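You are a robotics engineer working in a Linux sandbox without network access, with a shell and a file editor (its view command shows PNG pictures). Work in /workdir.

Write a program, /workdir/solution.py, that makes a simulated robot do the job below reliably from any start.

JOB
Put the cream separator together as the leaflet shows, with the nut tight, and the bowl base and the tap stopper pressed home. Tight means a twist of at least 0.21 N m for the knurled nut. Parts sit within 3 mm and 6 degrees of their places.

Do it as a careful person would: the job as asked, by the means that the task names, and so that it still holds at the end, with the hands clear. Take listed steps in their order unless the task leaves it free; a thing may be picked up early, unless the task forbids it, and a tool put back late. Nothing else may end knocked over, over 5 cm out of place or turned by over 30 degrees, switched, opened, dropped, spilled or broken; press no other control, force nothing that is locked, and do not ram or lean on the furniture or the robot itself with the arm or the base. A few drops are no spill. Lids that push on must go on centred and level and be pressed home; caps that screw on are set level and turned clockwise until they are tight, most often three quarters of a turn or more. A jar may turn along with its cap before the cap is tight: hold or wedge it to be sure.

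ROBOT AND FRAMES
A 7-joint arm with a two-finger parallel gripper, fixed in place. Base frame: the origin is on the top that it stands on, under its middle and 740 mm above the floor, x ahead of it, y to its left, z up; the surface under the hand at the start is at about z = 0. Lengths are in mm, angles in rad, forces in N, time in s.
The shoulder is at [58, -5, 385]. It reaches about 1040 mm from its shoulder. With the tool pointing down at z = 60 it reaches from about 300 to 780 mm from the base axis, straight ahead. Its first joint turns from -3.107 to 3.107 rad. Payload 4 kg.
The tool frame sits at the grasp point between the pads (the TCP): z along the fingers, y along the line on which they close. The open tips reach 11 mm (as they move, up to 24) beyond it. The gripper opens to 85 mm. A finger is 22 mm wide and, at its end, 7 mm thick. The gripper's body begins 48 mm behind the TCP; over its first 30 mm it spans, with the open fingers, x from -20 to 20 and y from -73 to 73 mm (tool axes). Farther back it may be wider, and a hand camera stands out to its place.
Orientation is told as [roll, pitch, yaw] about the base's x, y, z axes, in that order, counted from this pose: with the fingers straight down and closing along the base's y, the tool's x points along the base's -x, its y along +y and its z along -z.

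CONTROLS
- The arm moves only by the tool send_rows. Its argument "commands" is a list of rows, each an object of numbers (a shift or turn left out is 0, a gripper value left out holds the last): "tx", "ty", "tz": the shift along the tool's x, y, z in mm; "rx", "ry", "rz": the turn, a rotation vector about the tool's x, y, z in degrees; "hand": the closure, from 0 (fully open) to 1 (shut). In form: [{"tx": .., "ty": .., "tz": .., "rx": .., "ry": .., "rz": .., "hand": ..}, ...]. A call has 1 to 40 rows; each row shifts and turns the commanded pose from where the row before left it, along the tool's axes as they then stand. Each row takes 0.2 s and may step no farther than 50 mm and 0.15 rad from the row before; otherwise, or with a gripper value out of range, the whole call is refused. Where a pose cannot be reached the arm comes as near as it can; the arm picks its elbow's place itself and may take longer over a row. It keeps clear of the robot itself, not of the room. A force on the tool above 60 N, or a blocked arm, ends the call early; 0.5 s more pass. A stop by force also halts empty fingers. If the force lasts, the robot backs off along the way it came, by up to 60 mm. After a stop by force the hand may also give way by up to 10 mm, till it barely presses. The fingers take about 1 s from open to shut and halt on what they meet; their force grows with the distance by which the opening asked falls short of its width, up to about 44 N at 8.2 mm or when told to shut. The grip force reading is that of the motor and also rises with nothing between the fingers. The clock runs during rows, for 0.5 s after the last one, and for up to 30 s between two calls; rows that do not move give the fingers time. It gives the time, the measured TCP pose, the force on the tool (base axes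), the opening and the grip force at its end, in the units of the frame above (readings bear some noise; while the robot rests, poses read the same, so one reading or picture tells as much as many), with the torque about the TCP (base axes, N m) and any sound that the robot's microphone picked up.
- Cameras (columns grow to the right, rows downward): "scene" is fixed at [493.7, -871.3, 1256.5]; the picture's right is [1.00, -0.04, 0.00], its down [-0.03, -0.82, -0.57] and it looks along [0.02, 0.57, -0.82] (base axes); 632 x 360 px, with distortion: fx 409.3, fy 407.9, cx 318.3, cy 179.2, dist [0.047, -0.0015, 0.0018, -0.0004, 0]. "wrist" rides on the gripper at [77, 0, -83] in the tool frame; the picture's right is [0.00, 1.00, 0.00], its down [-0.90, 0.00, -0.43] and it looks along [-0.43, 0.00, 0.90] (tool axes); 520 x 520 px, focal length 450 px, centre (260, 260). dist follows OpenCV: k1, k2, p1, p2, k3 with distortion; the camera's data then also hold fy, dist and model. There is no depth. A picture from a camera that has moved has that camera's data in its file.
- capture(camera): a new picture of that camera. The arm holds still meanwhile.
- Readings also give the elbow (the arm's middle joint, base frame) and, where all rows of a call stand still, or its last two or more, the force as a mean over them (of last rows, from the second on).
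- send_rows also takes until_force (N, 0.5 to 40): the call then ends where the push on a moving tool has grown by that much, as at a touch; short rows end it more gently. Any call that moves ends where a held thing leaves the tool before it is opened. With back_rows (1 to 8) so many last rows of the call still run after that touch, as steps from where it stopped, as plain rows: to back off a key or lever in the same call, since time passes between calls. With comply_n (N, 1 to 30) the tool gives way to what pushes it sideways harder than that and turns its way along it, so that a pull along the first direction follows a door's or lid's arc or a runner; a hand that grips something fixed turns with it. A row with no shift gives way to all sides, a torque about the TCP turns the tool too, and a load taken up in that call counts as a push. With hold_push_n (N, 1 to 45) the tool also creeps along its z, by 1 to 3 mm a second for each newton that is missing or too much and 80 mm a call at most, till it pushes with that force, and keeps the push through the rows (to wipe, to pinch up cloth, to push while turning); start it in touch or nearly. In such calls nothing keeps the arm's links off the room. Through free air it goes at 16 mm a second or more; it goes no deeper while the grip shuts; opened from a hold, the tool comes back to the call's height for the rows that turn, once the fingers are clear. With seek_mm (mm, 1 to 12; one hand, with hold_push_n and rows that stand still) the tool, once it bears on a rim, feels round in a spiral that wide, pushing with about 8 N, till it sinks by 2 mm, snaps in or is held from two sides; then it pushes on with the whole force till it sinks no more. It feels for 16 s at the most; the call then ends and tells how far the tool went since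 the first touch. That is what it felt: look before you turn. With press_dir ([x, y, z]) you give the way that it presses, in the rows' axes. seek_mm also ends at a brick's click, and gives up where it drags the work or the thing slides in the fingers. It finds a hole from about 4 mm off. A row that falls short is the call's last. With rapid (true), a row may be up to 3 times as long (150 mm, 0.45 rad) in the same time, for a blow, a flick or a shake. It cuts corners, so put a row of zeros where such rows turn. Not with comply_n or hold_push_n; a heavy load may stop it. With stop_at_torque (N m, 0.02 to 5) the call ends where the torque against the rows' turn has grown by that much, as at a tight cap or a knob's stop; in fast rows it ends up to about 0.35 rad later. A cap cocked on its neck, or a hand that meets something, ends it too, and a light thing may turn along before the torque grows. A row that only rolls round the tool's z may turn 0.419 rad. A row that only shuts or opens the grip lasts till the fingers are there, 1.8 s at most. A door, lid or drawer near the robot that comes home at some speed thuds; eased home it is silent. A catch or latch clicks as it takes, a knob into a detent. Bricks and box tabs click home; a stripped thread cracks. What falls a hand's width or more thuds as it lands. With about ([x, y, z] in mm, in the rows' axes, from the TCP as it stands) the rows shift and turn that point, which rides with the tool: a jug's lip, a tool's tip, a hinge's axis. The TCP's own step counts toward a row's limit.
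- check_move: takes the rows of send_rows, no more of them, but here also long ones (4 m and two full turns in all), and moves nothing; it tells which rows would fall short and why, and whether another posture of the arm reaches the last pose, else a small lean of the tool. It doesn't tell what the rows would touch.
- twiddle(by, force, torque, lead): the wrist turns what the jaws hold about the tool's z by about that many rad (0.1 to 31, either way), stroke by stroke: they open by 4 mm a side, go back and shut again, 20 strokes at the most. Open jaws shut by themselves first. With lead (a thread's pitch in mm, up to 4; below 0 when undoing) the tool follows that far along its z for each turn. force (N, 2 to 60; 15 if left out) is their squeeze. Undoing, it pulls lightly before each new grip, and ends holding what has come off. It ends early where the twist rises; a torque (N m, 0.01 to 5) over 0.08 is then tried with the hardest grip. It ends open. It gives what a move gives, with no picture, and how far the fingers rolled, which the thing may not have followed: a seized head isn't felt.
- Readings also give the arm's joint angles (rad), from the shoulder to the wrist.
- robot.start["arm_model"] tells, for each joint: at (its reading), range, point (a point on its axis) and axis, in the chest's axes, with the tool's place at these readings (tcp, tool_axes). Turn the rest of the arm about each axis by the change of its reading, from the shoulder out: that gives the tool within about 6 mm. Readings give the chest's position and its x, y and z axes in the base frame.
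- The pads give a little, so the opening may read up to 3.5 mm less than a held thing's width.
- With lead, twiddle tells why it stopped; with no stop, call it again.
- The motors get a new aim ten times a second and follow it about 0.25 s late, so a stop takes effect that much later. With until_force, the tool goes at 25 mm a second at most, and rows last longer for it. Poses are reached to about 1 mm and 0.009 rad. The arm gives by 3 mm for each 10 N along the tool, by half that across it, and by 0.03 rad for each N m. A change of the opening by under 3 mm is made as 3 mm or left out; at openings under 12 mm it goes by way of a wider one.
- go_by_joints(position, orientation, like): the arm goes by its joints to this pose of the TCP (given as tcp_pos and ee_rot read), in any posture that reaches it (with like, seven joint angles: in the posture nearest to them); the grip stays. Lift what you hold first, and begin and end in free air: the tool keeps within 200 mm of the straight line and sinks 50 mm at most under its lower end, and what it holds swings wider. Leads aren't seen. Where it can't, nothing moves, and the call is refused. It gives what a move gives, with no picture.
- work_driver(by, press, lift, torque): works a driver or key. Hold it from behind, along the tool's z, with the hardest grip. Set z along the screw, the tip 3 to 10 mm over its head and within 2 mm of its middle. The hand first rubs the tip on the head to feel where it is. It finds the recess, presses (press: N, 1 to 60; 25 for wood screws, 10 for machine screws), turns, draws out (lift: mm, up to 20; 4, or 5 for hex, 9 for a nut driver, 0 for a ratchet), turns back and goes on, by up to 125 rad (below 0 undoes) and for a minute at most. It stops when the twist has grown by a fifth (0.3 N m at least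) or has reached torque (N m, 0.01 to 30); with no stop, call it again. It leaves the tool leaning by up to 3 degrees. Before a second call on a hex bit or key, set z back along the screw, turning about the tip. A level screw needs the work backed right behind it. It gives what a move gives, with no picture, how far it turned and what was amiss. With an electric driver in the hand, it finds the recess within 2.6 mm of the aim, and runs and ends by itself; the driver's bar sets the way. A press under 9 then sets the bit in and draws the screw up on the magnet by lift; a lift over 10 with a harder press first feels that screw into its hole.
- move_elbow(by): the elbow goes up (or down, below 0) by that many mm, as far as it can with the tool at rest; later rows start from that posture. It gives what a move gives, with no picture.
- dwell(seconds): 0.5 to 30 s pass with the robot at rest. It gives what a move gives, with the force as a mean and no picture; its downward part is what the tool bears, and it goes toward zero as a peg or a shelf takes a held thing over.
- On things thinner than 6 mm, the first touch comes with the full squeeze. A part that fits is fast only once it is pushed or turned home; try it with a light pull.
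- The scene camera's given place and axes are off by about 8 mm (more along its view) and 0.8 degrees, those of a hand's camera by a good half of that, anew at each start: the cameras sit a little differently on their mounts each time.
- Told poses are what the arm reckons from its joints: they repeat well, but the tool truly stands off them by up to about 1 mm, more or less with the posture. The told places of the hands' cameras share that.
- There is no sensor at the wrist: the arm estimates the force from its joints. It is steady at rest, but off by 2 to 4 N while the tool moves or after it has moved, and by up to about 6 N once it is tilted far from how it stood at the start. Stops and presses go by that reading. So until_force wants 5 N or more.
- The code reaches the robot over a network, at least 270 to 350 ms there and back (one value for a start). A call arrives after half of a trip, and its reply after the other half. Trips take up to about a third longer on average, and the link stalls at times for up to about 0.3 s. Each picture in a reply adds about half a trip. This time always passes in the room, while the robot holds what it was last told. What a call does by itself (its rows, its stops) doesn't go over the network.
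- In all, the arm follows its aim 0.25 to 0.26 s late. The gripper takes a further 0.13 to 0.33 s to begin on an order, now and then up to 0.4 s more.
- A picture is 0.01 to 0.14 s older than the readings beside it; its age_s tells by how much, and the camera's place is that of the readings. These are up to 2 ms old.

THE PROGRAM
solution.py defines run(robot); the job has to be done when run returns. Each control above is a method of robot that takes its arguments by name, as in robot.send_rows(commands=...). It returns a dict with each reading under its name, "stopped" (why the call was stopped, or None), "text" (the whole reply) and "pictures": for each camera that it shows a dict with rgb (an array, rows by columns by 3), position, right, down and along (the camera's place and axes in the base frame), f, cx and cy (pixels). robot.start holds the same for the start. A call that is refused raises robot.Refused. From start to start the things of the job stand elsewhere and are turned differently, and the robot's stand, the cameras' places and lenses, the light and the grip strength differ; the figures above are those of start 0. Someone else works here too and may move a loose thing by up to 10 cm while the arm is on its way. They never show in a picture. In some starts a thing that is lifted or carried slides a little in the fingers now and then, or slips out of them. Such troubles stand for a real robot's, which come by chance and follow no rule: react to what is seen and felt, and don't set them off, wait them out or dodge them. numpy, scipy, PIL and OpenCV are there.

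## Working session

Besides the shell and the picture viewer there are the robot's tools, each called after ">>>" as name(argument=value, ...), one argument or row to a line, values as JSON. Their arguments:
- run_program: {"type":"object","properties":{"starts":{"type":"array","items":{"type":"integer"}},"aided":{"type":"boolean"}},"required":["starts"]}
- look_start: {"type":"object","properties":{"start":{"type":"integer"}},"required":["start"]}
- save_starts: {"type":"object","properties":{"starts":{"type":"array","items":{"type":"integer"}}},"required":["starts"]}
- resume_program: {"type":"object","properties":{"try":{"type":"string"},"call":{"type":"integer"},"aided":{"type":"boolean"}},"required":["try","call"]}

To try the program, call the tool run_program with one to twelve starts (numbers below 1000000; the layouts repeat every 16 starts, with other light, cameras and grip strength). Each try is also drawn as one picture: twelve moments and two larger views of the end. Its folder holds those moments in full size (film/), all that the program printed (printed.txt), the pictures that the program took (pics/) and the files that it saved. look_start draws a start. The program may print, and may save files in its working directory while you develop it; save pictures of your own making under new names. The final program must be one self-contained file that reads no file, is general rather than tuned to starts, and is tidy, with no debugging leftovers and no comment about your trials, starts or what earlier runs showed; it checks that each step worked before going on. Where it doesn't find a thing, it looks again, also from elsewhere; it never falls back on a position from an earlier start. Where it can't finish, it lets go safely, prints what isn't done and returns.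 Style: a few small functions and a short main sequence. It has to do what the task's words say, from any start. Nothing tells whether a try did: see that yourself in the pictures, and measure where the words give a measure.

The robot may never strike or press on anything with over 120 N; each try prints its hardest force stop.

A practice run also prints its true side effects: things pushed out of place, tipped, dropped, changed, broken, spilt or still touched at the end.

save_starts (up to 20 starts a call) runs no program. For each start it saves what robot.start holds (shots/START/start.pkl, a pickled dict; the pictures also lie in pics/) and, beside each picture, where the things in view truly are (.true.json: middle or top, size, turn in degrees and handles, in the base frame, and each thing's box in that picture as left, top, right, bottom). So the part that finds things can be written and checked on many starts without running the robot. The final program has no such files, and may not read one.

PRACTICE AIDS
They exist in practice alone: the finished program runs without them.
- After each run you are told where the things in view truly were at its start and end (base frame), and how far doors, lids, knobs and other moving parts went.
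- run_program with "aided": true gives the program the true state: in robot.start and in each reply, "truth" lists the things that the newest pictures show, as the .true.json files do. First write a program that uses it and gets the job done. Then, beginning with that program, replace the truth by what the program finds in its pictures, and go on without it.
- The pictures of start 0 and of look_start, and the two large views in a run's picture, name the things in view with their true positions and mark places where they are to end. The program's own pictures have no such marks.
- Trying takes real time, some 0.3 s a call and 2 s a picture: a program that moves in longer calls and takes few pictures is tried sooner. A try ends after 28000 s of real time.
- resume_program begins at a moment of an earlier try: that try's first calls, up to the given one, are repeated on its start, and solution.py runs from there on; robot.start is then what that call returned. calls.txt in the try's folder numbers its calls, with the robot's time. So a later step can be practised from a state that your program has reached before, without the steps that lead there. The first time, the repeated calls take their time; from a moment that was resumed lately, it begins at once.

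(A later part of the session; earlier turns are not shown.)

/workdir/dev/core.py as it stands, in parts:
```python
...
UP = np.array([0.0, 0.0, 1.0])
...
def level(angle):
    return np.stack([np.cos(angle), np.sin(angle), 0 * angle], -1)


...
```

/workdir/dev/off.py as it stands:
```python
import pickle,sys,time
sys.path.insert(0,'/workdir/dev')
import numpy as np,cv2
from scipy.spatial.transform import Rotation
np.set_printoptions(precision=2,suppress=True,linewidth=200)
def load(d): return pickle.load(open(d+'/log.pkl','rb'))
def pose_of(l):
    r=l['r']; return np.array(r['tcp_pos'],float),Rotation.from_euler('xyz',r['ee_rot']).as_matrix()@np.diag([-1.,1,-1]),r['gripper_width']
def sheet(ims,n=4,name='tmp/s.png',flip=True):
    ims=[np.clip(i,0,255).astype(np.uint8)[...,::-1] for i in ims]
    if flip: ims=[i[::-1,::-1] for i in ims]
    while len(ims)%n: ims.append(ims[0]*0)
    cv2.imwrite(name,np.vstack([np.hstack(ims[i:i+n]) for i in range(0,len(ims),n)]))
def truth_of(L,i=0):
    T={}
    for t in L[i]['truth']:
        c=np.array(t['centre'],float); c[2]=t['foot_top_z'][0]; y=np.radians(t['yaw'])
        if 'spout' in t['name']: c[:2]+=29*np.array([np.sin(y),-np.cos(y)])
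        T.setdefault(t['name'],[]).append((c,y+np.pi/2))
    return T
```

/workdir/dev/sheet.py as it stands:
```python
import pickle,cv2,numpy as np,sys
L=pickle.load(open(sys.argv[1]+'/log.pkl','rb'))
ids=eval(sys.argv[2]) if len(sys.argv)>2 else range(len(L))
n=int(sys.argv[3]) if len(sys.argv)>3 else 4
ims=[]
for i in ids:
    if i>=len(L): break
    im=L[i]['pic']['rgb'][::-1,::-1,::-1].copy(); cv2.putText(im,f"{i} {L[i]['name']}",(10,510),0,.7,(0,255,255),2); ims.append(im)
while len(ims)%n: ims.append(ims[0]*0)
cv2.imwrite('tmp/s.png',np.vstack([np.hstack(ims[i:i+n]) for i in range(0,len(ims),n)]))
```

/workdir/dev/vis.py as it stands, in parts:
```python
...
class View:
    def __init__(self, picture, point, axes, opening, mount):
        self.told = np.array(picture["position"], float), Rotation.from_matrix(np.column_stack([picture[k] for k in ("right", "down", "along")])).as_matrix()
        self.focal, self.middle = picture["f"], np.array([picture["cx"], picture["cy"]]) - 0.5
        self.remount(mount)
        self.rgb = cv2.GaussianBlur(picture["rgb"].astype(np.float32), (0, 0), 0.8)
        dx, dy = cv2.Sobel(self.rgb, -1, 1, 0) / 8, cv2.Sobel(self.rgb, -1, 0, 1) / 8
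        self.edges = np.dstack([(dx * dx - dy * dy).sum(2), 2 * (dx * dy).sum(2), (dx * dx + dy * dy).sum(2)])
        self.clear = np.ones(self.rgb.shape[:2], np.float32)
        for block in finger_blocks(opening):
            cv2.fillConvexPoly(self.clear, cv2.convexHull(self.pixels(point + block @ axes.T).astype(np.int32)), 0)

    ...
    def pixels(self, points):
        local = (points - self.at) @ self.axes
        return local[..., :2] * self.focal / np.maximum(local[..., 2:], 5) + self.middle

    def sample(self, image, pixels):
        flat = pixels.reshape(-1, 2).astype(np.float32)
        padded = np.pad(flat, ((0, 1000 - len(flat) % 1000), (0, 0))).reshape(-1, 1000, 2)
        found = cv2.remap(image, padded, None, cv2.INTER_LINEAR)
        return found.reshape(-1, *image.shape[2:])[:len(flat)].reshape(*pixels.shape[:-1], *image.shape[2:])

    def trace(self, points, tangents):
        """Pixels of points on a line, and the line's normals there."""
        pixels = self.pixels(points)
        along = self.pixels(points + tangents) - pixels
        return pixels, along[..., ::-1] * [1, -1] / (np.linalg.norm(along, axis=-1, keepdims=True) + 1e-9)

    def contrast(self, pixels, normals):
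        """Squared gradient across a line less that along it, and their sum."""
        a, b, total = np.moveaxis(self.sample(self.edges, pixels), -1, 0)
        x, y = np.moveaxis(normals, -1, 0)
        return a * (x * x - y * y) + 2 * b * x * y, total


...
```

View /workdir/tmp/s.png

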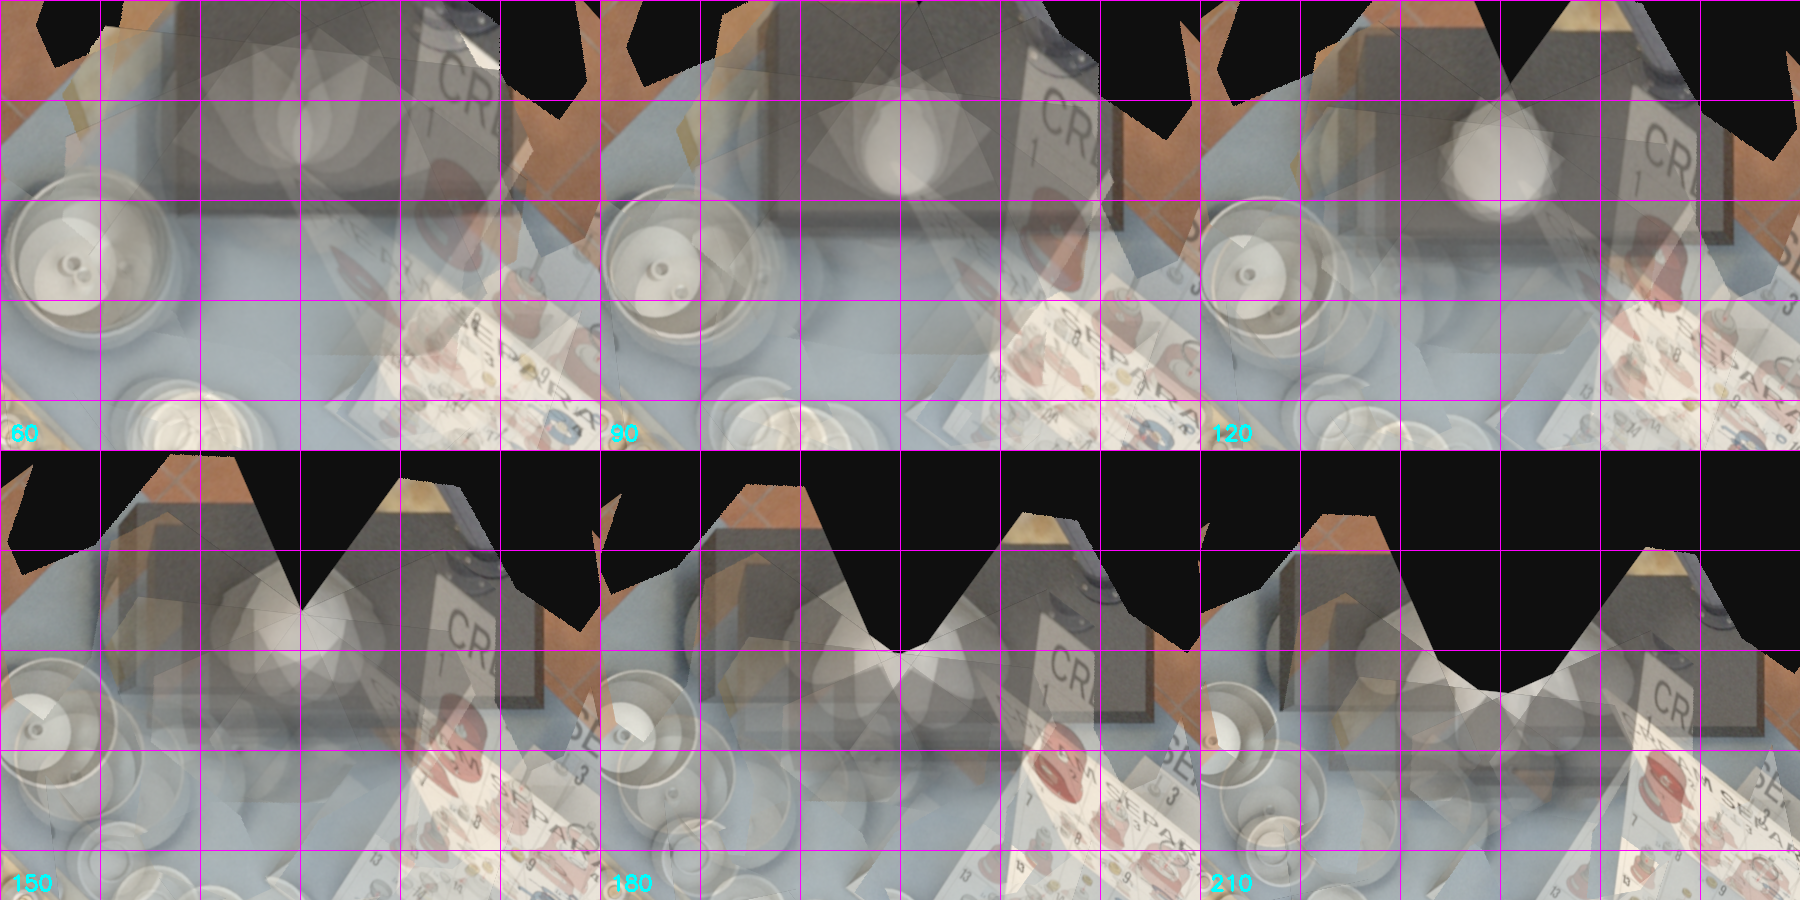

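```bash
cd /workdir; cat > tmp/b.py <<'E'
import sys; sys.path.insert(0,'dev')
from off import *; from vis import *
cal=pickle.load(open('data/cal.pkl','rb'))
for n in ('milk spout','cream spout'):
  R=np.arange(62,116,6.); Z=np.arange(0,40,1.); W=np.arange(4,8.1,.5); acc=np.zeros((len(R),len(Z),len(W))); cnt=0
  for s in range(16):
    L=load(f'data/s{s}'); H,m=cal[s]; c,a=truth_of(L)[n][0]
    for l in L:
        v=View(l['pic'],*pose_of(l),m); mid=c+level(a)*85+UP*15
        if v.sample(v.clear,v.pixels(np.array([c+level(a)*60,c+level(a)*115]))).min()<1: continue
        side=np.cross(level(a),v.at-mid); side/=np.linalg.norm(side)
        for sg in (1,-1):
            P=c+level(a)*R[:,None,None,None]+UP*Z[None,:,None,None]+sg*side*W[None,None,:,None]
            px,nn=v.trace(P,level(a)); ac,to=v.contrast(px,nn); acc+=np.sqrt(ac.clip(0))
        cnt+=1
  print(n,cnt,[(float(R[i]),float(Z[j]),float(W[k])) for i in range(len(R)) for j,k in [np.unravel_index(acc[i].argmax(),acc[i].shape)]])
E
python3 tmp/b.py; python3 dev/sheet.py runs/022_start0 "range(8)" 4
```

```text
milk spout 118 [(62.0, 25.0, 5.5), (68.0, 25.0, 5.5), (74.0, 24.0, 5.5), (80.0, 24.0, 5.0), (86.0, 24.0, 5.0), (92.0, 23.0, 5.0), (98.0, 23.0, 5.0), (104.0, 21.0, 5.5), (110.0, 10.0, 7.0)]
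cream spout 38 [(62.0, 23.0, 6.5), (68.0, 24.0, 6.5), (74.0, 23.0, 6.5), (80.0, 23.0, 6.5), (86.0, 23.0, 6.5), (92.0, 23.0, 6.5), (98.0, 22.0, 6.5), (104.0, 20.0, 6.5), (110.0, 13.0, 6.5)]
```

View /workdir/tmp/s.png

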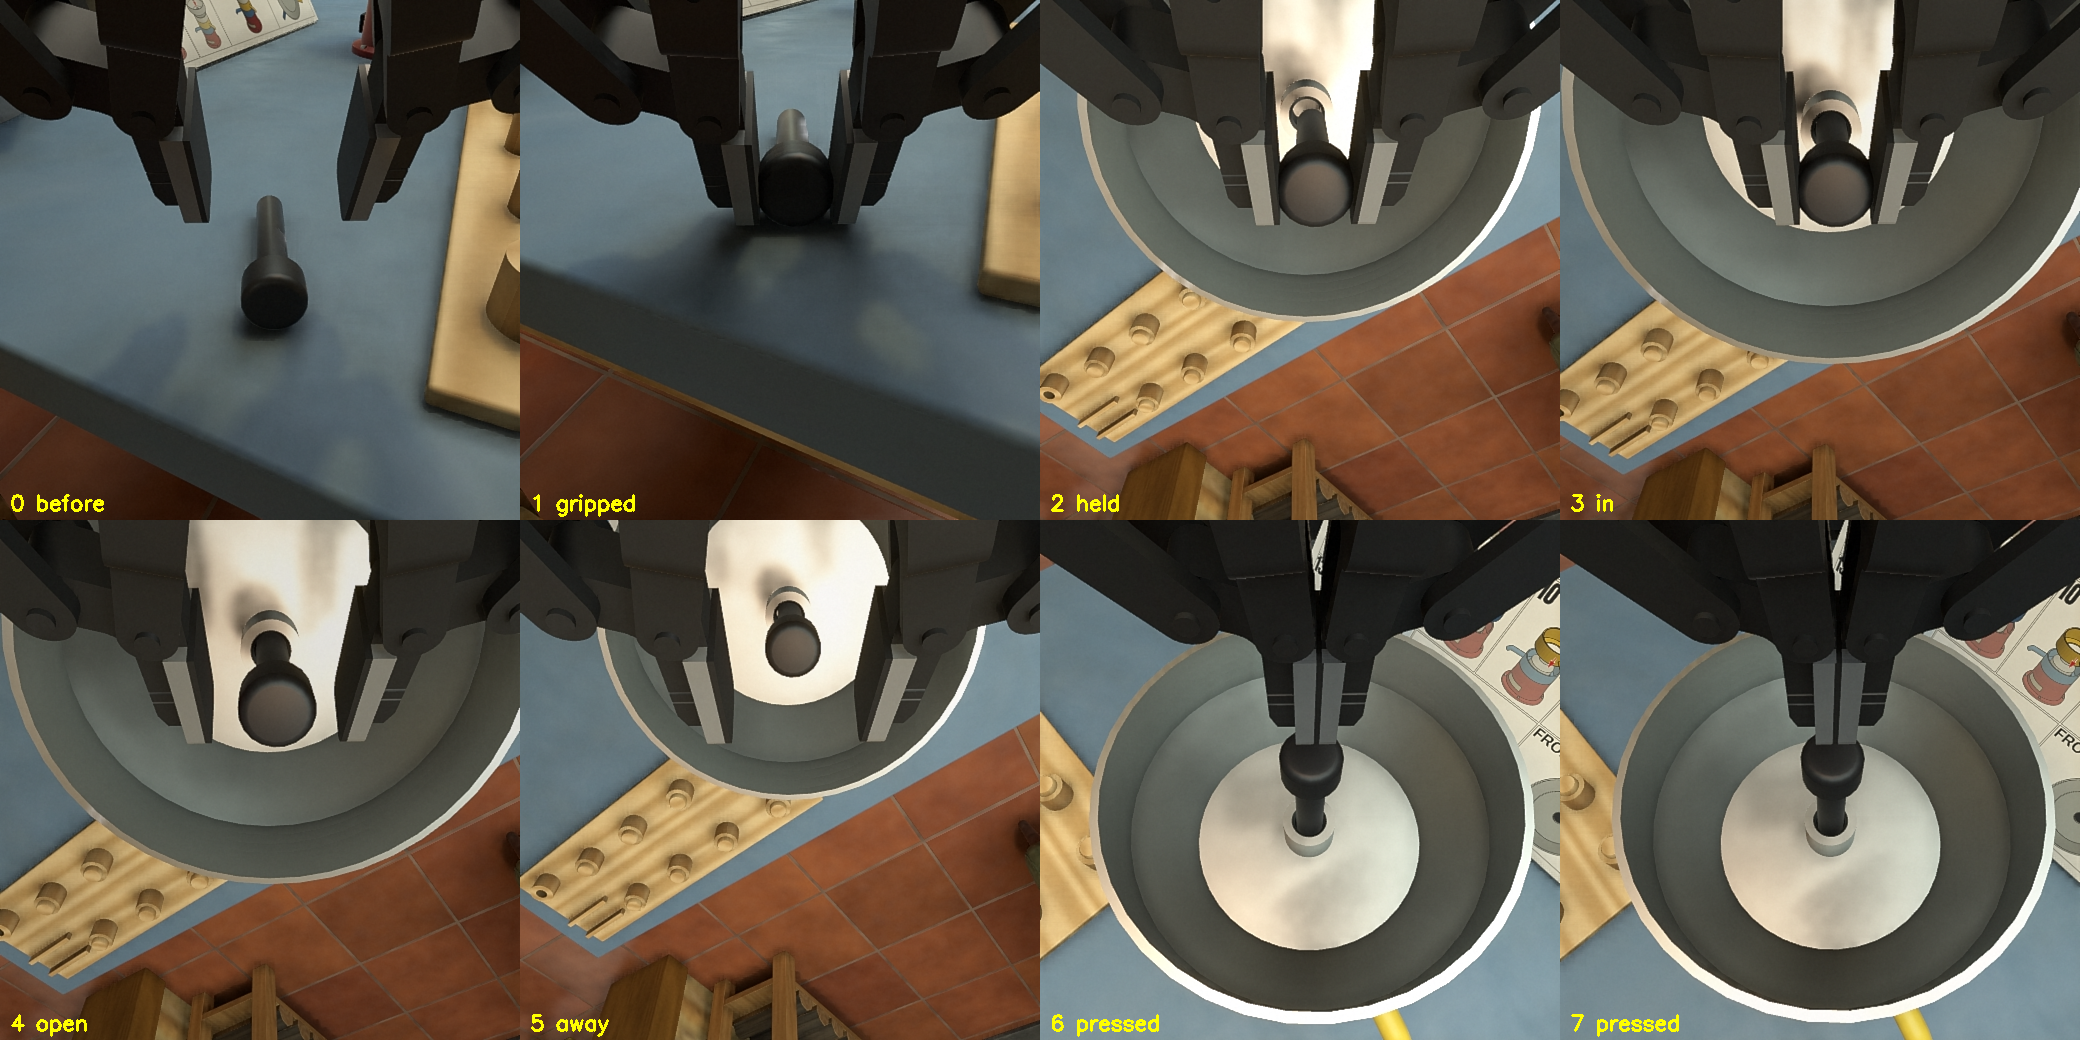

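```bash
mkdir -p /workdir/src; cd /workdir; cat > src/a_parts.py <<'E'
"""Puts the cream separator together, finding each part with the hand's camera.

Lengths are in mm and angles in rad. A pose is a point and a matrix of axes, in the base frame.
"""
from dataclasses import dataclass, replace
from functools import cached_property

import cv2
import numpy as np
from scipy.optimize import least_squares
from scipy.spatial.transform import Rotation


class Trouble(Exception):
    """A step went wrong."""


# Geometry

UP = np.array([0.0, 0.0, 1.0])
UPRIGHT = np.eye(3)


def turn(vector):
    return Rotation.from_rotvec(vector).as_matrix()


def turn_of(matrix):
    return Rotation.from_matrix(matrix).as_rotvec()


def wrap(angle):
    return (angle + np.pi) % (2 * np.pi) - np.pi


def level(angle):
    return np.stack([np.cos(angle), np.sin(angle), 0 * angle], -1)


def angle_of(vector):
    return np.arctan2(vector[1], vector[0])


def apart(points, other):
    """Distance as seen from above."""
    return np.linalg.norm((points - other)[..., :2], axis=-1)


def at_height(point, z):
    return np.array([point[0], point[1], z], float)


def lattice(xs, ys, zs):
    return np.stack(np.meshgrid(xs, ys, zs, indexing="ij"), -1).reshape(-1, 3).astype(float)


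def span(half, step):
    return np.arange(-half, half + step / 2, step)


def circle(radius, z, count):
    return level(np.arange(count) * 2 * np.pi / count) * radius + UP * z


def balls(points, radius):
    return np.column_stack([points, np.full(len(points), radius)])


# The parts

@dataclass(eq=False)
class Part:
    """A round part: its shape and colour, where it belongs and how it is held."""

    name: str
    outline: list                # (radius, height) of the upper side, from the axis outward
    edges: tuple                 # the corners of the outline that show as circles
    paint: tuple                 # (radius, height) of a band in the part's colour
    tint: tuple                  # that colour as log(red / green), log(blue / green), and its slack
    seat: float = 0              # height of the foot in the machine
    width: float = 0             # the gripper's opening on it
    hold: tuple = (0, 0)         # (radius, height) of the top of what is pinched
    bite: float = 0              # how far the fingers reach below that
    leans: tuple = (0, 0.15, 0.3, 0.45, 0.6, -0.15, -0.3)
    rests: tuple = (0, 8)        # heights at which its foot may stand while it is loose
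    lowest: float = 0            # the hand has no room to take its foot lower than this
    tube: float = None           # where its tube points, counted from the housing's label
    sides: tuple = ()            # the corners from which a wall that shows in profile runs

    @property
    def radius(self):
        return max(r for r, _ in self.outline)

    @property
    def height(self):
        return max(z for _, z in self.outline)

    @cached_property
    def rims(self):
        """Points on the circular edges, and the tangents there."""
        points = np.vstack([circle(r, z, int(20 + 1.5 * r)) for r, z in (self.outline[i] for i in self.edges)])
        return points, level(angle_of(points.T) + np.pi / 2)

    @cached_property
    def section(self):
        """The inside of the outline, in cells of a quarter mm."""
        corners = [(self.outline[0][0], 0), *self.outline, (self.outline[-1][0], 0)]
        filled = cv2.fillPoly(np.zeros((400, 400), np.uint8), [np.int32(np.array(corners) * 4)], 1)
        return cv2.erode(filled, np.ones((5, 5)), borderValue=0) > 0

    @cached_property
    def body(self):
        """Balls (x, y, z, radius) that cover the part."""
        line = np.vstack([np.linspace(a, b, int(np.hypot(*np.subtract(a, b)) / 7) + 2)[1:]
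                          for a, b in zip(self.outline, self.outline[1:])])
        skin = balls(np.vstack([circle(r, z, int(r) + 3) for r, z in line]), 0)
        return skin if self.tube is None else np.r_[skin, balls(lattice(range(60, 113, 4), [0], [12, 23]), 7)]


GREY = (0.03, -0.13, 0.22)
HOUSING = Part("housing", [(3, 65), (5, 63), (5, 53), (14, 53), (14, 50), (53.5, 50), (53.5, 78), (57, 78),
                           (60, 8), (70, 8), (70, 0)], (3, 6, 7, 9), (35, 50), (0.5, -0.15, 0.35))
BASE = Part("bowl base", [(4.75, 92), (7, 89), (7, 12), (28, 12), (30, 10), (30, 8), (39, 8), (39, 0)],
            (0, 3, 6), (20, 12), GREY, seat=53, width=14, hold=(0, 90), bite=28, sides=(1,))
RING = Part("sealing ring", [(31, 0), (31, 4), (37, 4), (37, 0)], (1, 2), (34, 4), (0.06, -0.17, 0.3),
            seat=61, width=5, hold=(34, 4), bite=7, leans=(0.85,), rests=(18, 0, 8), lowest=65)
DISTRIBUTOR = Part("milk distributor", [(7.25, 55), (9, 55), (9, 17.5), (30, 5.5), (30, 0)], (0, 1, 3),
                   (20, 11), (0.25, -1.0, 0.4), seat=66, width=20.5, hold=(0, 55), bite=20)
DISC = Part("bowl disc", [(11.25, 14), (16, 14), (30, 2), (30, 0)], (0, 1, 2), (23, 8), GREY,
            seat=73.5, width=58, hold=(0, 2), bite=5, leans=(0,), rests=(20, 0, 8), lowest=84)
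TOP_DISC = replace(DISC, name="top disc", outline=[(11.25, 22), (16, 22), (16, 14), (30, 2), (30, 0)],
                   edges=(0, 1, 3), seat=101)
HOOD = Part("bowl hood", [(7.4, 68), (21, 68), (21, 56.5), (36, 42), (36, 0)], (0, 1, 3), (15, 68), GREY,
            seat=65, width=42, hold=(0, 68), bite=11)
NUT = Part("knurled nut", [(7.25, 11), (14.3, 11), (14.3, 0)], (0, 1), (11, 11), (0.15, -0.6, 0.66),
           seat=142.5, width=29.5, hold=(0, 11), bite=8.5)
MILK_SPOUT = Part("milk spout", [(41, 10), (53, 10), (53, 41.5), (57, 41.5), (57, 7)], (0, 2, 3), (47, 10),
                  (-0.3, 0.2, 0.25), seat=71, width=5, hold=(55, 41.5), bite=20, tube=np.radians(-60))
CREAM_SPOUT = Part("cream spout", [(33.5, 10.5), (53, 10.5), (53, 45), (57, 45), (57, 7)], (0, 2, 3), (44, 10.5),
                   (0.14, -0.75, 0.35), seat=105.5, width=5, hold=(55, 45), bite=22, tube=np.radians(75))
CHAMBER = Part("float chamber", [(0, 10), (26.5, 10), (26.5, 18), (29.5, 18), (29.5, 10), (53, 10), (53, 37),
                                 (57, 37), (57, 7)], (2, 3, 6, 7), (41, 10), GREY,
               seat=143, width=5, hold=(55, 37), bite=19)
FLOAT = Part("float", [(0, 23), (6.3, 23), (6.3, 11), (25, 11), (25, 0)], (1, 3), (17, 11), (0.5, -0.55, 0.35),
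             seat=153, width=13.5, hold=(0, 23), bite=10.5)
TANK = Part("milk tank", [(8, 28), (12, 28), (12, 10), (54, 10), (77, 38), (77, 73), (80, 73), (80, 38)],
            (0, 1, 3, 5, 6), (35, 10), GREY, seat=173, width=5, hold=(78.5, 73), bite=25)
STOPPER = Part("tap stopper", [(0, 80), (9, 80), (11, 78), (11, 66), (5.8, 63), (5.8, 4), (4, 0)], (2, 3, 6),
               (0, 72), GREY, seat=183.5, width=21.7, hold=(0, 72), bite=9, sides=(2, 4),
               leans=(-0.2, -0.35, -0.5, -0.65, -0.8))

LEAFLET_ORDER = [BASE, RING, DISTRIBUTOR, *[DISC] * 7, TOP_DISC, HOOD, NUT, MILK_SPOUT, CREAM_SPOUT,
                 CHAMBER, FLOAT, TANK, STOPPER]
DISC_PITCH = 3.9
NUT_TIGHT_SEAT = 133.5


@dataclass(eq=False)
class Thing:
    """A part at a pose. Its z runs up its axis from the foot, and its x along its tube."""

    part: Part
    foot: np.ndarray
    axes: np.ndarray

    def place(self, points):
        return self.foot + points @ self.axes.T

    def moved(self, shift, spin=UPRIGHT, about=None):
        about = self.foot if about is None else about
        return Thing(self.part, about + shift + spin @ (self.foot - about), spin @ self.axes)

    def stood_up(self):
        return Thing(self.part, self.foot, Rotation.align_vectors(UP, self.axes[:, 2])[0].as_matrix() @ self.axes)

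    @property
    def body(self):
        return balls(self.place(self.part.body[:, :3]), self.part.body[:, 3])

    @property
    def grip_point(self):
        return self.place(UP * self.part.hold[1])


E
cat > src/b_arm.py <<'E'
# The arm

FLIP = np.diag([1.0, -1.0, -1.0])
SHOULDER = np.array([58.0, 0.0, 385.0])
UPPER_ARM, FOREARM, HAND = 421.0, 314.0, 309.5
CAMERA_AT = np.array([77.0, 0.0, -83.0])
CAMERA_ALONG = np.array([-0.43, 0.0, 0.9])


def bearing(point):
    return angle_of(point - SHOULDER)


def tool_axes(heading, lean=0.0, roll=0.0):
    """The camera's side faces the heading; the fingers lean toward it."""
    return Rotation.from_euler("ZYX", [heading, -lean, roll]).as_matrix() @ FLIP


def tool_angles(axes):
    (xx, _, _), (yx, _, _), (zx, zy, zz) = axes @ FLIP
    return np.array([np.arctan2(yx, xx), np.arcsin(np.clip(zx, -1, 1)), np.arctan2(zy, zz)])


def tip_reach(opening):
    """How far the finger tips stand beyond the TCP."""
    return np.sqrt(57.5**2 - (opening / 2 - 5.5) ** 2) - 33


def strain(point, axes):
    """How awkward a pose is for the arm with its elbow up; infinite where it is out of reach."""
    wrist = point - HAND * axes[:, 2] - SHOULDER
    stretch, out = np.linalg.norm(wrist), level(angle_of(wrist))
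    swing = wrap(tool_angles(axes)[0] - bearing(point))
    if not 255 < stretch < 722 or abs(swing) > 2.7 or apart(wrist, 0) < 150:
        return np.inf
    bend = np.arccos((stretch**2 + FOREARM**2 - UPPER_ARM**2) / (2 * stretch * FOREARM))
    pitch = np.arcsin(wrist[2] / stretch) - bend
    forearm = out * np.cos(pitch) + UP * np.sin(pitch)
    hinge = np.cross(forearm, axes[:, 2])
    hinge = hinge * np.sign(hinge @ np.cross(UP, out) + 0.5 * np.linalg.norm(hinge))
    flex, roll = np.arccos(forearm @ axes[:, 2]), np.arctan2(hinge @ axes[:, 0], -hinge @ axes[:, 1])
    if flex > 1.9 or abs(roll) > 2.75:
        return np.inf
    return (0.1 * swing**2 + max(0, abs(roll) - 2.3) * 3 + max(0, flex - 1.5) * 2
            + max(0, stretch - 680) / 20 + max(0, 300 - stretch) / 30)


def between(start, end, step, swing=0.0):
    """Poses on the straight way to the end. The hand turns the way round that its last joint allows."""
    first, last = tool_angles(start[1]), tool_angles(end[1])
    first[0] = bearing(start[0]) + swing + wrap(first[0] - bearing(start[0]) - swing)
    last[0] = bearing(end[0]) + wrap(last[0] - bearing(end[0]))
    count = int(max(np.linalg.norm(end[0] - start[0]), np.abs(last - first).sum() * step / 0.14) / step) + 1
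    return [(start[0] + u * (end[0] - start[0]), tool_axes(*first + u * (last - first)))
            for u in np.arange(1, count + 1) / count]


def viewpoint(target, distance, swing, leans):
    """The first pose in reach from which the camera has the target in its clear field."""
    for lean in leans:
        axes = tool_axes(bearing(target) + swing, lean)
        point = target - axes @ (CAMERA_AT + distance * (CAMERA_ALONG + [0.1, 0, 0]))
        if strain(point, axes) < 3:
            return point, axes
    return None


class Arm:
    def __init__(self, robot):
        self.robot = robot
        self.note(robot.start)
        self.aim = self.pose
        self.asked = self.opening
        self.load = None

    def note(self, reply):
        self.reply, self.opening = reply, reply["gripper_width"]
        self.point = np.array(reply["tcp_pos"], float)
        self.axes = Rotation.from_euler("xyz", reply["ee_rot"]).as_matrix() @ np.diag([-1.0, 1.0, -1.0])
        self.pose = self.point, self.axes
        return reply

    def send(self, point, axes=None, step=40, **options):
        """Heads straight for a pose, and tells whether the arm got there."""
        axes = self.aim[1] if axes is None else axes
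        poses = [self.aim, *between(self.aim, (point, axes), step, self.reply["joint angles"][6] / 2)]
        names = "tx", "ty", "tz", "rx", "ry", "rz"
        rows = [dict(zip(names, np.r_[a.T @ (q - p), np.degrees(turn_of(a.T @ b))].tolist()))
                for (p, a), (q, b) in zip(poses, poses[1:])]
        for i in range(0, len(rows), 40):
            if self.note(self.robot.send_rows(commands=rows[i:i + 40], **options))["stopped"]:
                break
        off, askew = self.point - point, turn_of(self.axes @ axes.T)
        there = np.linalg.norm(off) < 2.5 and np.linalg.norm(askew) < 0.025 and not self.reply["stopped"]
        share = 0.25 if there else 1
        self.aim = point + share * off, turn(share * askew) @ axes
        if self.load is not None and self.opening < self.load - 3:
            self.load = None
            raise Trouble("it slipped out of the fingers")
        return there

    def move(self, point, axes=None, step=40):
        axes = self.aim[1] if axes is None else axes
        if not any(self.send(point, axes, step) for _ in range(3)):
            raise Trouble("the arm did not get where it was sent")

    def rise(self, z):
        if z > self.point[2] + 2:
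            self.move(at_height(self.aim[0], z), step=20)

    def grip(self, opening):
        opening = np.clip(opening, 0, 85)
        self.load = None
        if opening != self.asked:
            self.note(self.robot.send_rows(commands=[{"hand": float(1 - opening / 85)}]))
            self.asked = opening


E
cat > src/c_vision.py <<'E'
# Seeing

def finger_blocks(opening):
    """Corners of four blocks that cover the fingers and their links, in the tool frame."""
    inner, tip = opening / 2 - 1, tip_reach(opening)
    pad = np.r_[lattice([-12, 12], [inner, inner + 11], [tip + 1]), lattice([-12, 12], [inner, inner + 17], [tip - 40])]
    link = np.r_[lattice([-14, 16], [inner, inner + 28], [tip - 36]), lattice([-19, 19], [inner, 73], [-55])]
    return [block * [1, side, 1] for block in (pad, link) for side in (1, -1)]


def sample(image, pixels):
    flat = pixels.reshape(-1, 2).astype(np.float32)
    rows = np.pad(flat, ((0, 1000 - len(flat) % 1000), (0, 0))).reshape(-1, 1000, 2)
    values = cv2.remap(image, rows, None, cv2.INTER_LINEAR).reshape(-1, *image.shape[2:])
    return values[:len(flat)].reshape(pixels.shape[:-1] + image.shape[2:])


class View:
    """A picture of the hand's camera, and where it was taken."""

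    def __init__(self, picture, pose, opening, mount):
        axes = np.column_stack([picture[name] for name in ("right", "down", "along")])
        self.told = np.array(picture["position"], float), Rotation.from_matrix(axes).as_matrix()
        self.focal, self.middle = picture["f"], np.array([picture["cx"], picture["cy"]]) - 0.5
        self.remount(mount)
        rgb = cv2.GaussianBlur(picture["rgb"].astype(np.float32), (0, 0), 0.8)
        dx, dy = cv2.Sobel(rgb, -1, 1, 0) / 8, cv2.Sobel(rgb, -1, 0, 1) / 8
        self.logs = np.log(rgb + 2)
        self.slopes = np.dstack([(dx * dx - dy * dy).sum(2), 2 * (dx * dy).sum(2), (dx * dx + dy * dy).sum(2)])
        self.clear = np.ones(rgb.shape[:2], np.float32)
        for block in finger_blocks(opening):
            hull = cv2.convexHull(self.pixels(pose[0] + block @ pose[1].T).astype(np.int32))
            cv2.fillConvexPoly(self.clear, hull, 0)

    def remount(self, mount):
        """Takes in how the camera sits off its told place: a shift and a turn."""
        at, axes = self.told
        self.at, self.axes = at + axes @ mount[:3], axes @ turn(mount[3:])

    def pixels(self, points):
        local = (points - self.at) @ self.axes
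        return local[..., :2] * self.focal / np.maximum(local[..., 2:], 5) + self.middle

    def shows(self, points):
        return sample(self.clear, self.pixels(points)) > 0.99

    def trace(self, points, tangents):
        """The pixels of points on a line, and the line's normals there."""
        pixels = self.pixels(points)
        along = self.pixels(points + tangents) - pixels
        return pixels, along[..., ::-1] * [1, -1] / (np.linalg.norm(along, axis=-1, keepdims=True) + 1e-9)

    def contrast(self, pixels, normals):
        """The squared slopes across and along a line: their difference and their sum."""
        a, b, total = np.moveaxis(sample(self.slopes, pixels), -1, 0)
        x, y = np.moveaxis(normals, -1, 0)
        return a * (x * x - y * y) + 2 * b * x * y, total

    def support(self, points, tangents):
        """For each row of points, the share that lies on edges of the picture."""
        pixels, normals = self.trace(points, tangents)
        across, total = self.contrast(pixels, normals)
        clear = sample(self.clear, pixels)
        return (clear * (across / (total + 12)).clip(0) ** 3).mean(-1) / (clear.mean(-1) + 0.15)


def colours_at(views, points, facing=UP):
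    """The mean log colour of points in the views that show them, and zero where none does."""
    total, count = 0, 1e-6
    for view in views:
        rays = view.at - points
        shown = view.shows(points) & ((rays * facing).sum(-1) > 0.2 * np.linalg.norm(rays, axis=-1))
        total, count = total + shown[..., None] * sample(view.logs, view.pixels(points)), count + shown
    return total / count[..., None]


def off_tint(part, logs):
    red, blue, slack = part.tint
    return np.hypot(logs[..., 0] - logs[..., 1] - red, logs[..., 2] - logs[..., 1] - blue) / slack


def visible_edges(thing, view):
    """Points and tangents, in the thing's frame, of the edges that the view should show."""
    part, eye = thing.part, (view.at - thing.foot) @ thing.axes
    points, tangents = part.rims
    for i in part.sides:
        (radius, top), (_, bottom) = part.outline[i:i + 2]
        around = angle_of(eye) + np.array([1, -1]) * np.arccos(min(1, radius / apart(eye, 0)))
        walls = (level(around) * radius + np.arange(bottom + 1, top, 2)[:, None, None] * UP).reshape(-1, 3)
        points, tangents = np.r_[points, walls], np.r_[tangents, 0 * walls + UP]
    rays = (eye - points) / np.linalg.norm(eye - points, axis=1, keepdims=True)
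    paths = points + np.arange(2, 100, 2)[:, None, None] * rays
    rows, columns = (np.clip(4 * value, 0, 399).astype(int) for value in (paths[..., 2], apart(paths, 0)))
    shown = ~part.section[rows, columns].any(0) & view.shows(thing.place(points))
    return points[shown], tangents[shown]


def match(thing, view, reach):
    """Pairs the thing's edges with the picture's edges within reach pixels of them."""
    points, tangents = visible_edges(thing, view)
    pixels, normals = view.trace(thing.place(points), tangents @ thing.axes.T)
    steps = span(reach + 1, 0.5)
    across, total = view.contrast(pixels[:, None] + steps[:, None] * normals[:, None], normals[:, None])
    slope = np.sqrt(across.clip(0))
    peak = (slope >= np.roll(slope, 1, 1)) & (slope >= np.roll(slope, -1, 1)) & (abs(steps) <= reach)
    merit = (peak & (across > 0.8 * total + 2)) * slope / (slope + 5) / (1 + (steps / reach) ** 2)
    weights = (slope**4 + 1e-9) * (abs(steps - steps[merit.argmax(1), None]) < 1.1)
    found = pixels + normals * (weights @ steps / weights.sum(1))[:, None]
    good = merit.max(1) > 0
    return view, points[good], found[good], normals[good], len(points)


def misses(thing, matches):
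    return np.concatenate([((view.pixels(thing.place(points)) - found) * normals).sum(1)
                           for view, points, found, normals, _ in matches])


def solve(errors, spread):
    """Robust least squares, over changes that are expected to stay within the spread."""
    def residuals(x):
        error = errors(x * spread)
        return np.r_[0.5 * np.sign(error) * np.sqrt(np.log1p((error / 0.6) ** 2)), x]
    return least_squares(residuals, np.zeros(len(spread)), method="lm", max_nfev=200).x * spread


def fit(thing, views, lift, tilt):
    """Refines a pose whose height and tilt are that unsure. Also tells the share of edges that then match."""
    level_thing = thing.stood_up().axes @ thing.axes.T

    def changed(x):
        return thing.moved(x[:3], turn([x[3], x[4], 0] @ level_thing), thing.grip_point)
    x = np.zeros(5)
    for reach in (4, 2.5, 1.5):
        matches = [match(changed(x), view, reach) for view in views]
        x = solve(lambda x: misses(changed(x), matches), np.array([4, 4, lift, tilt, tilt]))
    return changed(x), (abs(misses(changed(x), matches)) < 1).sum() / (sum(m[-1] for m in matches) + 10)


def locate(guesses, view, shifts, lift, tilt):
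    """Tries each guess at each shift, and refines the one that suits the view best."""
    best = -1, guesses[0]
    for rank, thing in enumerate(guesses):
        points, tangents = visible_edges(thing, view)
        if len(points) > 20:
            some = slice(None, None, len(points) // 120 + 1)
            scores = view.support(shifts[:, None] + thing.place(points[some]), tangents[some] @ thing.axes.T)
            scores -= 0.003 * (np.linalg.norm(shifts, axis=1) + rank)
            best = max(best, (scores.max(), thing.moved(shifts[scores.argmax()])), key=lambda pair: pair[0])
    return fit(best[1], [view], lift, tilt)


def likeness(part, views, feet):
    """For each foot, how well the views agree in colour and edges with the part standing there."""
    found, seen = np.zeros(len(feet)), np.full(len(feet), 0.3)
    points, tangents = (array[::len(array) // 60 + 1] for array in part.rims)
    for view in views:
        inside = np.flatnonzero(view.shows(feet + UP * part.height))
        seen[inside] += 1
        for some in np.array_split(inside, len(inside) // 10000 + 1):
            band = view.pixels(feet[some, None] + circle(*part.paint, 8))
            clear = sample(view.clear, band)
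            some = some[(clear * (off_tint(part, sample(view.logs, band)) < 1)).sum(1) > 0.6 * clear.sum(1)]
            found[some] += view.support(feet[some, None] + points, tangents)
    return found / seen


def aligned_to_tube(thing, views, half):
    """Turns a spout about its axis, by up to half, to where the views show its tube."""
    if thing.part.tube is None:
        return thing
    angles = span(half, 0.01)
    strips = lattice(range(66, 103, 6), [-10, -4, 0, 4, 10], [23.5])
    logs = colours_at(views, thing.place(np.array([strips @ turn(UP * a).T for a in angles])))
    off = np.where(logs[..., 1] > 0, off_tint(thing.part, logs).clip(0, 1.5), np.nan).reshape(len(angles), -1, 5)
    ridge = np.minimum(off[..., 0], off[..., 4]) - off[..., 1:4].mean(-1)
    score = np.convolve(np.nan_to_num(ridge).mean(1), np.hanning(9) / 4, "same")
    return thing if score.max() < 0.1 else thing.moved(0, turn(thing.axes[:, 2] * angles[score.argmax()]))


def calibrate(views, housing):
    """Works out together where the housing stands and how the camera sits on its mount."""
    matches = []
    for view in views:
        if view.shows(housing.place(HOUSING.rims[0])).mean() > 0.6:
            seen, quality = locate([housing], view, lattice(span(20, 1), span(20, 1), [-6, 0, 6]), 6, 0.01)
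            if quality > 0.5:
                matches.append(match(seen, view, 1.5))
    if len(matches) < 4:
        raise Trouble("the housing did not show clearly")

    def errors(x):
        for view in views:
            view.remount(x[3:])
        return misses(housing.moved(x[:3]), matches)
    x = solve(errors, np.array([20, 20, 1.5, 5, 5, 5, 0.01, 0.01, 0.01]))
    errors(x)
    return housing.moved(x[:3]), x[3:]


def find_front(views, foot):
    """The way that the housing's label faces, midway between two of its screws."""
    angles = np.radians(np.arange(360.0))
    out = level(angles)
    wall, flange = (colours_at(views, foot + out * r + UP * z, out)[:, 1] for r, z in ((59, 35), (65, 10)))
    label = np.where(wall > 0, wall - np.median(wall[wall > 0]), 0).clip(0, 0.6)
    beside = np.array([np.roll(flange, 4), np.roll(flange, -4)])
    screw = (flange - beside.max(0)).clip(0, 0.5) * (beside.min(0) > 0)
    score = sum(np.roll(label, k) for k in range(-35, 36)) + 5 * sum(np.roll(screw, k) for k in range(45, 360, 90))
    return angles[score.argmax()]


def find_leaflet(views, housing):
    """Balls that cover the leaflet, which leans back from a long pale edge behind the housing."""
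    strip = lattice(np.arange(-340, -70, 5), span(480, 10), [0])
    best = 0.1, None, None
    for skew in span(0.24, 0.03):
        frame = housing.moved(0, turn(UP * skew))
        behind, before = (colours_at(views, frame.place(strip + [d, 0, 0])) for d in (-5, 5))
        step = (behind - before)[:, 0].clip(-0.3, 0.3) * (behind[:, 0] * before[:, 0] > 0)
        score = cv2.blur(step.reshape(-1, 97), (41, 1), borderType=cv2.BORDER_CONSTANT).ravel()
        best = max(best, (score.max(), frame, strip[score.argmax()]), key=lambda option: option[0])
    _, frame, middle = best
    if frame is None:
        return np.zeros((0, 4))
    sheet = lattice([-8], span(220, 11), range(0, 280, 11))
    return balls(frame.place(middle + sheet - np.outer(sheet[:, 2], [0.48, 0, 0])), 10)


def find_rack(things):
    """The draining board's long axis, and balls that cover it, from the discs and the ring on it."""
    discs = np.array([t.foot for t in things if t.part in (DISC, TOP_DISC) and t.foot[2] > 15])
    rings = [t.foot for t in things if t.part is RING]
    if len(discs) < 6 or not rings:
        raise Trouble("the draining board was not found")
    middle = at_height(discs.mean(0), 0)
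    frame = turn(UP * angle_of(np.linalg.svd(discs - discs.mean(0))[2][0]))
    frame = frame * np.append(np.sign(((rings[0] - middle) @ frame)[:2]), 1)
    board = balls(lattice(range(-156, 235, 6), span(74, 6.15), [7]), 1)
    pegs = balls(lattice(range(-117, 196, 78), [-37.5], [9, 18]), 14)
    rails = balls(lattice(range(156, 235, 4), [17, 49], [15]), 3)
    cover = np.r_[board, pegs, pegs[:-2] * [1, -1, 1, 1], rails]
    return angle_of(frame[:, 0]), balls(middle + cover[:, :3] @ frame.T, cover[:, 3])


def find_stopper(views, feet):
    """The stopper, which lies on its side as a dark shape on a lighter ground."""
    shade = colours_at(views, feet + UP * 12)[:, 1]
    heads = feet[(shade > 0) & (shade < np.median(shade[shade > 0]) - 0.45)] + UP * 12
    inside = np.r_[lattice([0], [-6, 6], [0]), lattice([-60, -45, -30, -15, 0], [0], [0])]
    outside = np.r_[lattice([-55, -38, -20], [-12, 12], [0]), lattice([0], [-17, 17], [0]), [[15, 0, 0]]]
    best = 0.25, None
    for angle in np.radians(range(0, 360, 6)) if len(heads) else ():
        spin = turn(UP * angle)
        dark, light = (colours_at(views, heads[:, None] + p @ spin.T)[..., 1] for p in (inside, outside))
        score = np.sort(light)[:, 1:5].mean(1) - np.sort(np.where(dark > 0, dark, 9))[:, -3:].mean(1)
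        axes = spin @ turn([0, np.pi / 2 - 0.05, 0])
        lying = Thing(STOPPER, heads[score.argmax()] - 72 * axes[:, 2], axes)
        best = max(best, (score.max(), lying), key=lambda option: option[0])
    return [] if best[1] is None else [fit(best[1], views, 5, 0.1)[0]]


def find_things(views, parts, feet):
    """Finds the parts on the given feet, the large ones first. The top disc is the disc with a collar."""
    kinds = [DISC if part is TOP_DISC else part for part in parts]
    things = []
    for part in sorted(dict.fromkeys(kinds), key=lambda part: -part.radius * (part is not RING)):
        wanted = len(things) + kinds.count(part)
        if part is STOPPER:
            things += find_stopper(views, feet[::2])
        for z in part.rests:
            scores = likeness(part, views, feet + UP * z) if len(things) < wanted and part is not STOPPER else []
            while len(things) < wanted and np.max(scores, initial=0) > 0.33:
                thing, _ = fit(Thing(part, feet[scores.argmax()] + UP * z, UPRIGHT), views, 0.1, 1e-4)
                things.append(aligned_to_tube(thing, views, 3.3))
                free = apart(feet, thing.foot) > part.radius + 5
                feet, scores = feet[free], scores[free]
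    discs = [thing for thing in things if thing.part is DISC]
    if discs and TOP_DISC in parts:
        max(discs, key=lambda disc: collar(disc, views)).part = TOP_DISC
    return things


def collar(disc, views):
    """How much better a disc fits as the top disc than as a plain one."""
    top, plain = (fit(replace(disc, part=part), views, 0.1, 1e-4)[1] for part in (TOP_DISC, DISC))
    return top - plain


E
cat > tmp/a.py <<'E'
import sys; sys.path.insert(0,'dev')
from off import *
exec(''.join(open(f'src/{f}.py').read() for f in ('a_parts','b_arm','c_vision')))
cal=pickle.load(open('data/cal.pkl','rb')); out={}
for s in map(int,sys.argv[1:]):
    L=load(f'data/s{s}'); H,m=cal[s]; t=time.time()
    V=[View(l['pic'],pose_of(l)[:2],85,np.zeros(6)) for l in L]
    h,m=calibrate(V,Thing(HOUSING,H*[1,1,0]+[5,-3,0],UPRIGHT)); f=find_front(V,h.foot); h.axes=turn(UP*f)
    t1=time.time()-t; t=time.time()
    T=truth_of(L); V=V[:12]
    G=h.place(lattice(np.arange(-260,320,2.5),span(600,2.5),[0]))*[1,1,0]; G=G[(apart(G,SHOULDER)>160)&(apart(G,h.foot)>75)]
    th=find_things(V,LEAFLET_ORDER,G); t2=time.time()-t; t=time.time()
    line=''
    for x in th:
        n=x.part.name
        if n in T:
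            c,a=min(T[n],key=lambda c:apart(c[0],x.foot)); e=np.linalg.norm(c-x.foot)
            if e>2: line+=f' {n} ERR {e:.1f}'
            if x.part.tube: line+=f' tube {np.degrees(wrap(angle_of(x.axes[:,0])-a)):.1f}'
        elif x.part is STOPPER: line+=f' stopper {x.grip_point.round()} {x.axes[:,2]}'
        else: line+=f' {n[-4:]} {x.foot.round()}'
    cs=sorted(collar(x,V) for x in th if x.part in (DISC,TOP_DISC))[-2:]
    lf=find_leaflet(V,h); ra,rk=find_rack(th)
    print(s,len(th),line,np.round(cs,2),np.degrees(ra).round(),f'{t1:.0f} {t2:.0f} {time.time()-t:.0f}',flush=True)
    pickle.dump(dict(h=(h.foot,h.axes),m=m,th=[(x.part.name,x.foot,x.axes) for x in th],lf=lf,ra=ra,rk=rk),open(f'data/w{s}.pkl','wb'))
E
export OMP_NUM_THREADS=1 OPENBLAS_NUM_THREADS=1; python3 tmp/a.py 0 1 2 3 4 5 6 7 > tmp/o1 2>&1 & python3 tmp/a.py 8 9 10 11 12 13 14 15 > tmp/o2 2>&1; wait; cat tmp/o1 tmp/o2 | cut -c1-260
```

```text
0 19  tube -4.2 tube -0.1 base [672.  46.   0.]  nut [824.  98.   0.] stopper [ 200. -326.   12.] [-0.32 -0.94  0.08] [-0.21  0.29] -132.0 2 17 1
1 19  tube -1.1 tube -0.2 base [746.   9.   0.]  nut [467. 154.   0.] stopper [ 151. -264.   11.] [ 0.91 -0.41  0.07] [-0.2   0.33] -136.0 1 16 1
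2 19  tube 0.1 tube -0.3 base [538. 528.   0.]  nut [222. 416.   0.] stopper [ 337. -107.   15.] [ 0.82 -0.56  0.12] [-0.27  0.28] -93.0 1 15 1
3 19  tube 25.0 tube 0.9 base [708. -13.   0.]  nut [603.  48.   0.] stopper [ 169. -325.    8.] [-0.99 -0.17 -0.02] [-0.23  0.28] -138.0 1 17 1
4 19  tube -0.7 tube 0.8 base [727.  18.   0.]  nut [602. -13.   0.] stopper [ 190. -352.    9.] [-0.94  0.32  0.13] [-0.21  0.31] -135.0 1 22 1
5 19  tube -0.6 tube -0.4 base [726.   1.   0.]  nut [560. 116.   0.] stopper [ 502. -309.   12.] [-0.82 -0.56  0.08] [-0.2   0.29] -135.0 1 19 1
6 19  tube 1.0 tube 0.8 base [679. -43.   0.]  nut [577. -31.   0.] stopper [ 163. -342.   12.] [-0.27 -0.96  0.11] [-0.26  0.33] -136.0 1 20 1
7 19  tube 0.0 tube 0.1 base [685. -98.   0.]  nut [ 565. -105.    0.] stopper [ 279. -420.   14.] [ 0.39 -0.92  0.08] [-0.23  0.34] -134.0 1 20 1
8 19  tube -0.2 tube -1.0 base [731.  10.   0.]  nut [ 652. -131.    0.] stopper [ 355. -101.   12.] [ 0.86 -0.51  0.08] [-0.15  0.33] -136.0 2 16 1
9 19  tube -128.0 tube 0.6 base [905. 168.  -0.]  nut [ 603. -101.    0.] stopper [ 174. -291.   10.] [-0.05  1.    0.07] [-0.21  0.25] -136.0 1 15 1
10 19  tube 0.3 tube 0.1 base [704. -21.   0.]  nut [487. 176.   0.] stopper [ 202. -347.   11.] [0.65 0.75 0.05] [-0.23  0.3 ] -134.0 1 17 1
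11 19  tube -40.0 tube -0.4 base [702. -15.   0.]  nut [475. 159.   0.] stopper [ 281. -464.    9.] [-0.94  0.34  0.03] [-0.14  0.3 ] -133.0 1 15 1
12 19  tube 0.3 tube 0.2 base [710. -55.   0.]  nut [597.   9.   0.] stopper [ 347. -498.   11.] [ 0.74 -0.67  0.09] [-0.23  0.25] -137.0 1 18 1
13 19  tube -0.1 tube -1.0 base [760.  37.   0.]  nut [652. -71.   0.] stopper [ 240. -338.   22.] [0.84 0.51 0.2 ] [-0.22  0.26] -133.0 1 18 1
14 19  tube -0.1 tube -0.6 base [730. -48.   0.]  nut [ 556. -177.    0.] stopper [ 190. -343.   10.] [-0.03  1.    0.05] [-0.23  0.32] -135.0 1 17 1
15 19  tube -0.2 tube -0.3 base [694.  42.   0.]  nut [428. -45.   0.] stopper [ 151. -216.   10.] [-0.27  0.96  0.04] sealing ring ERR 2.1 [-0.25  0.3 ] -133.0 1 19 1
```

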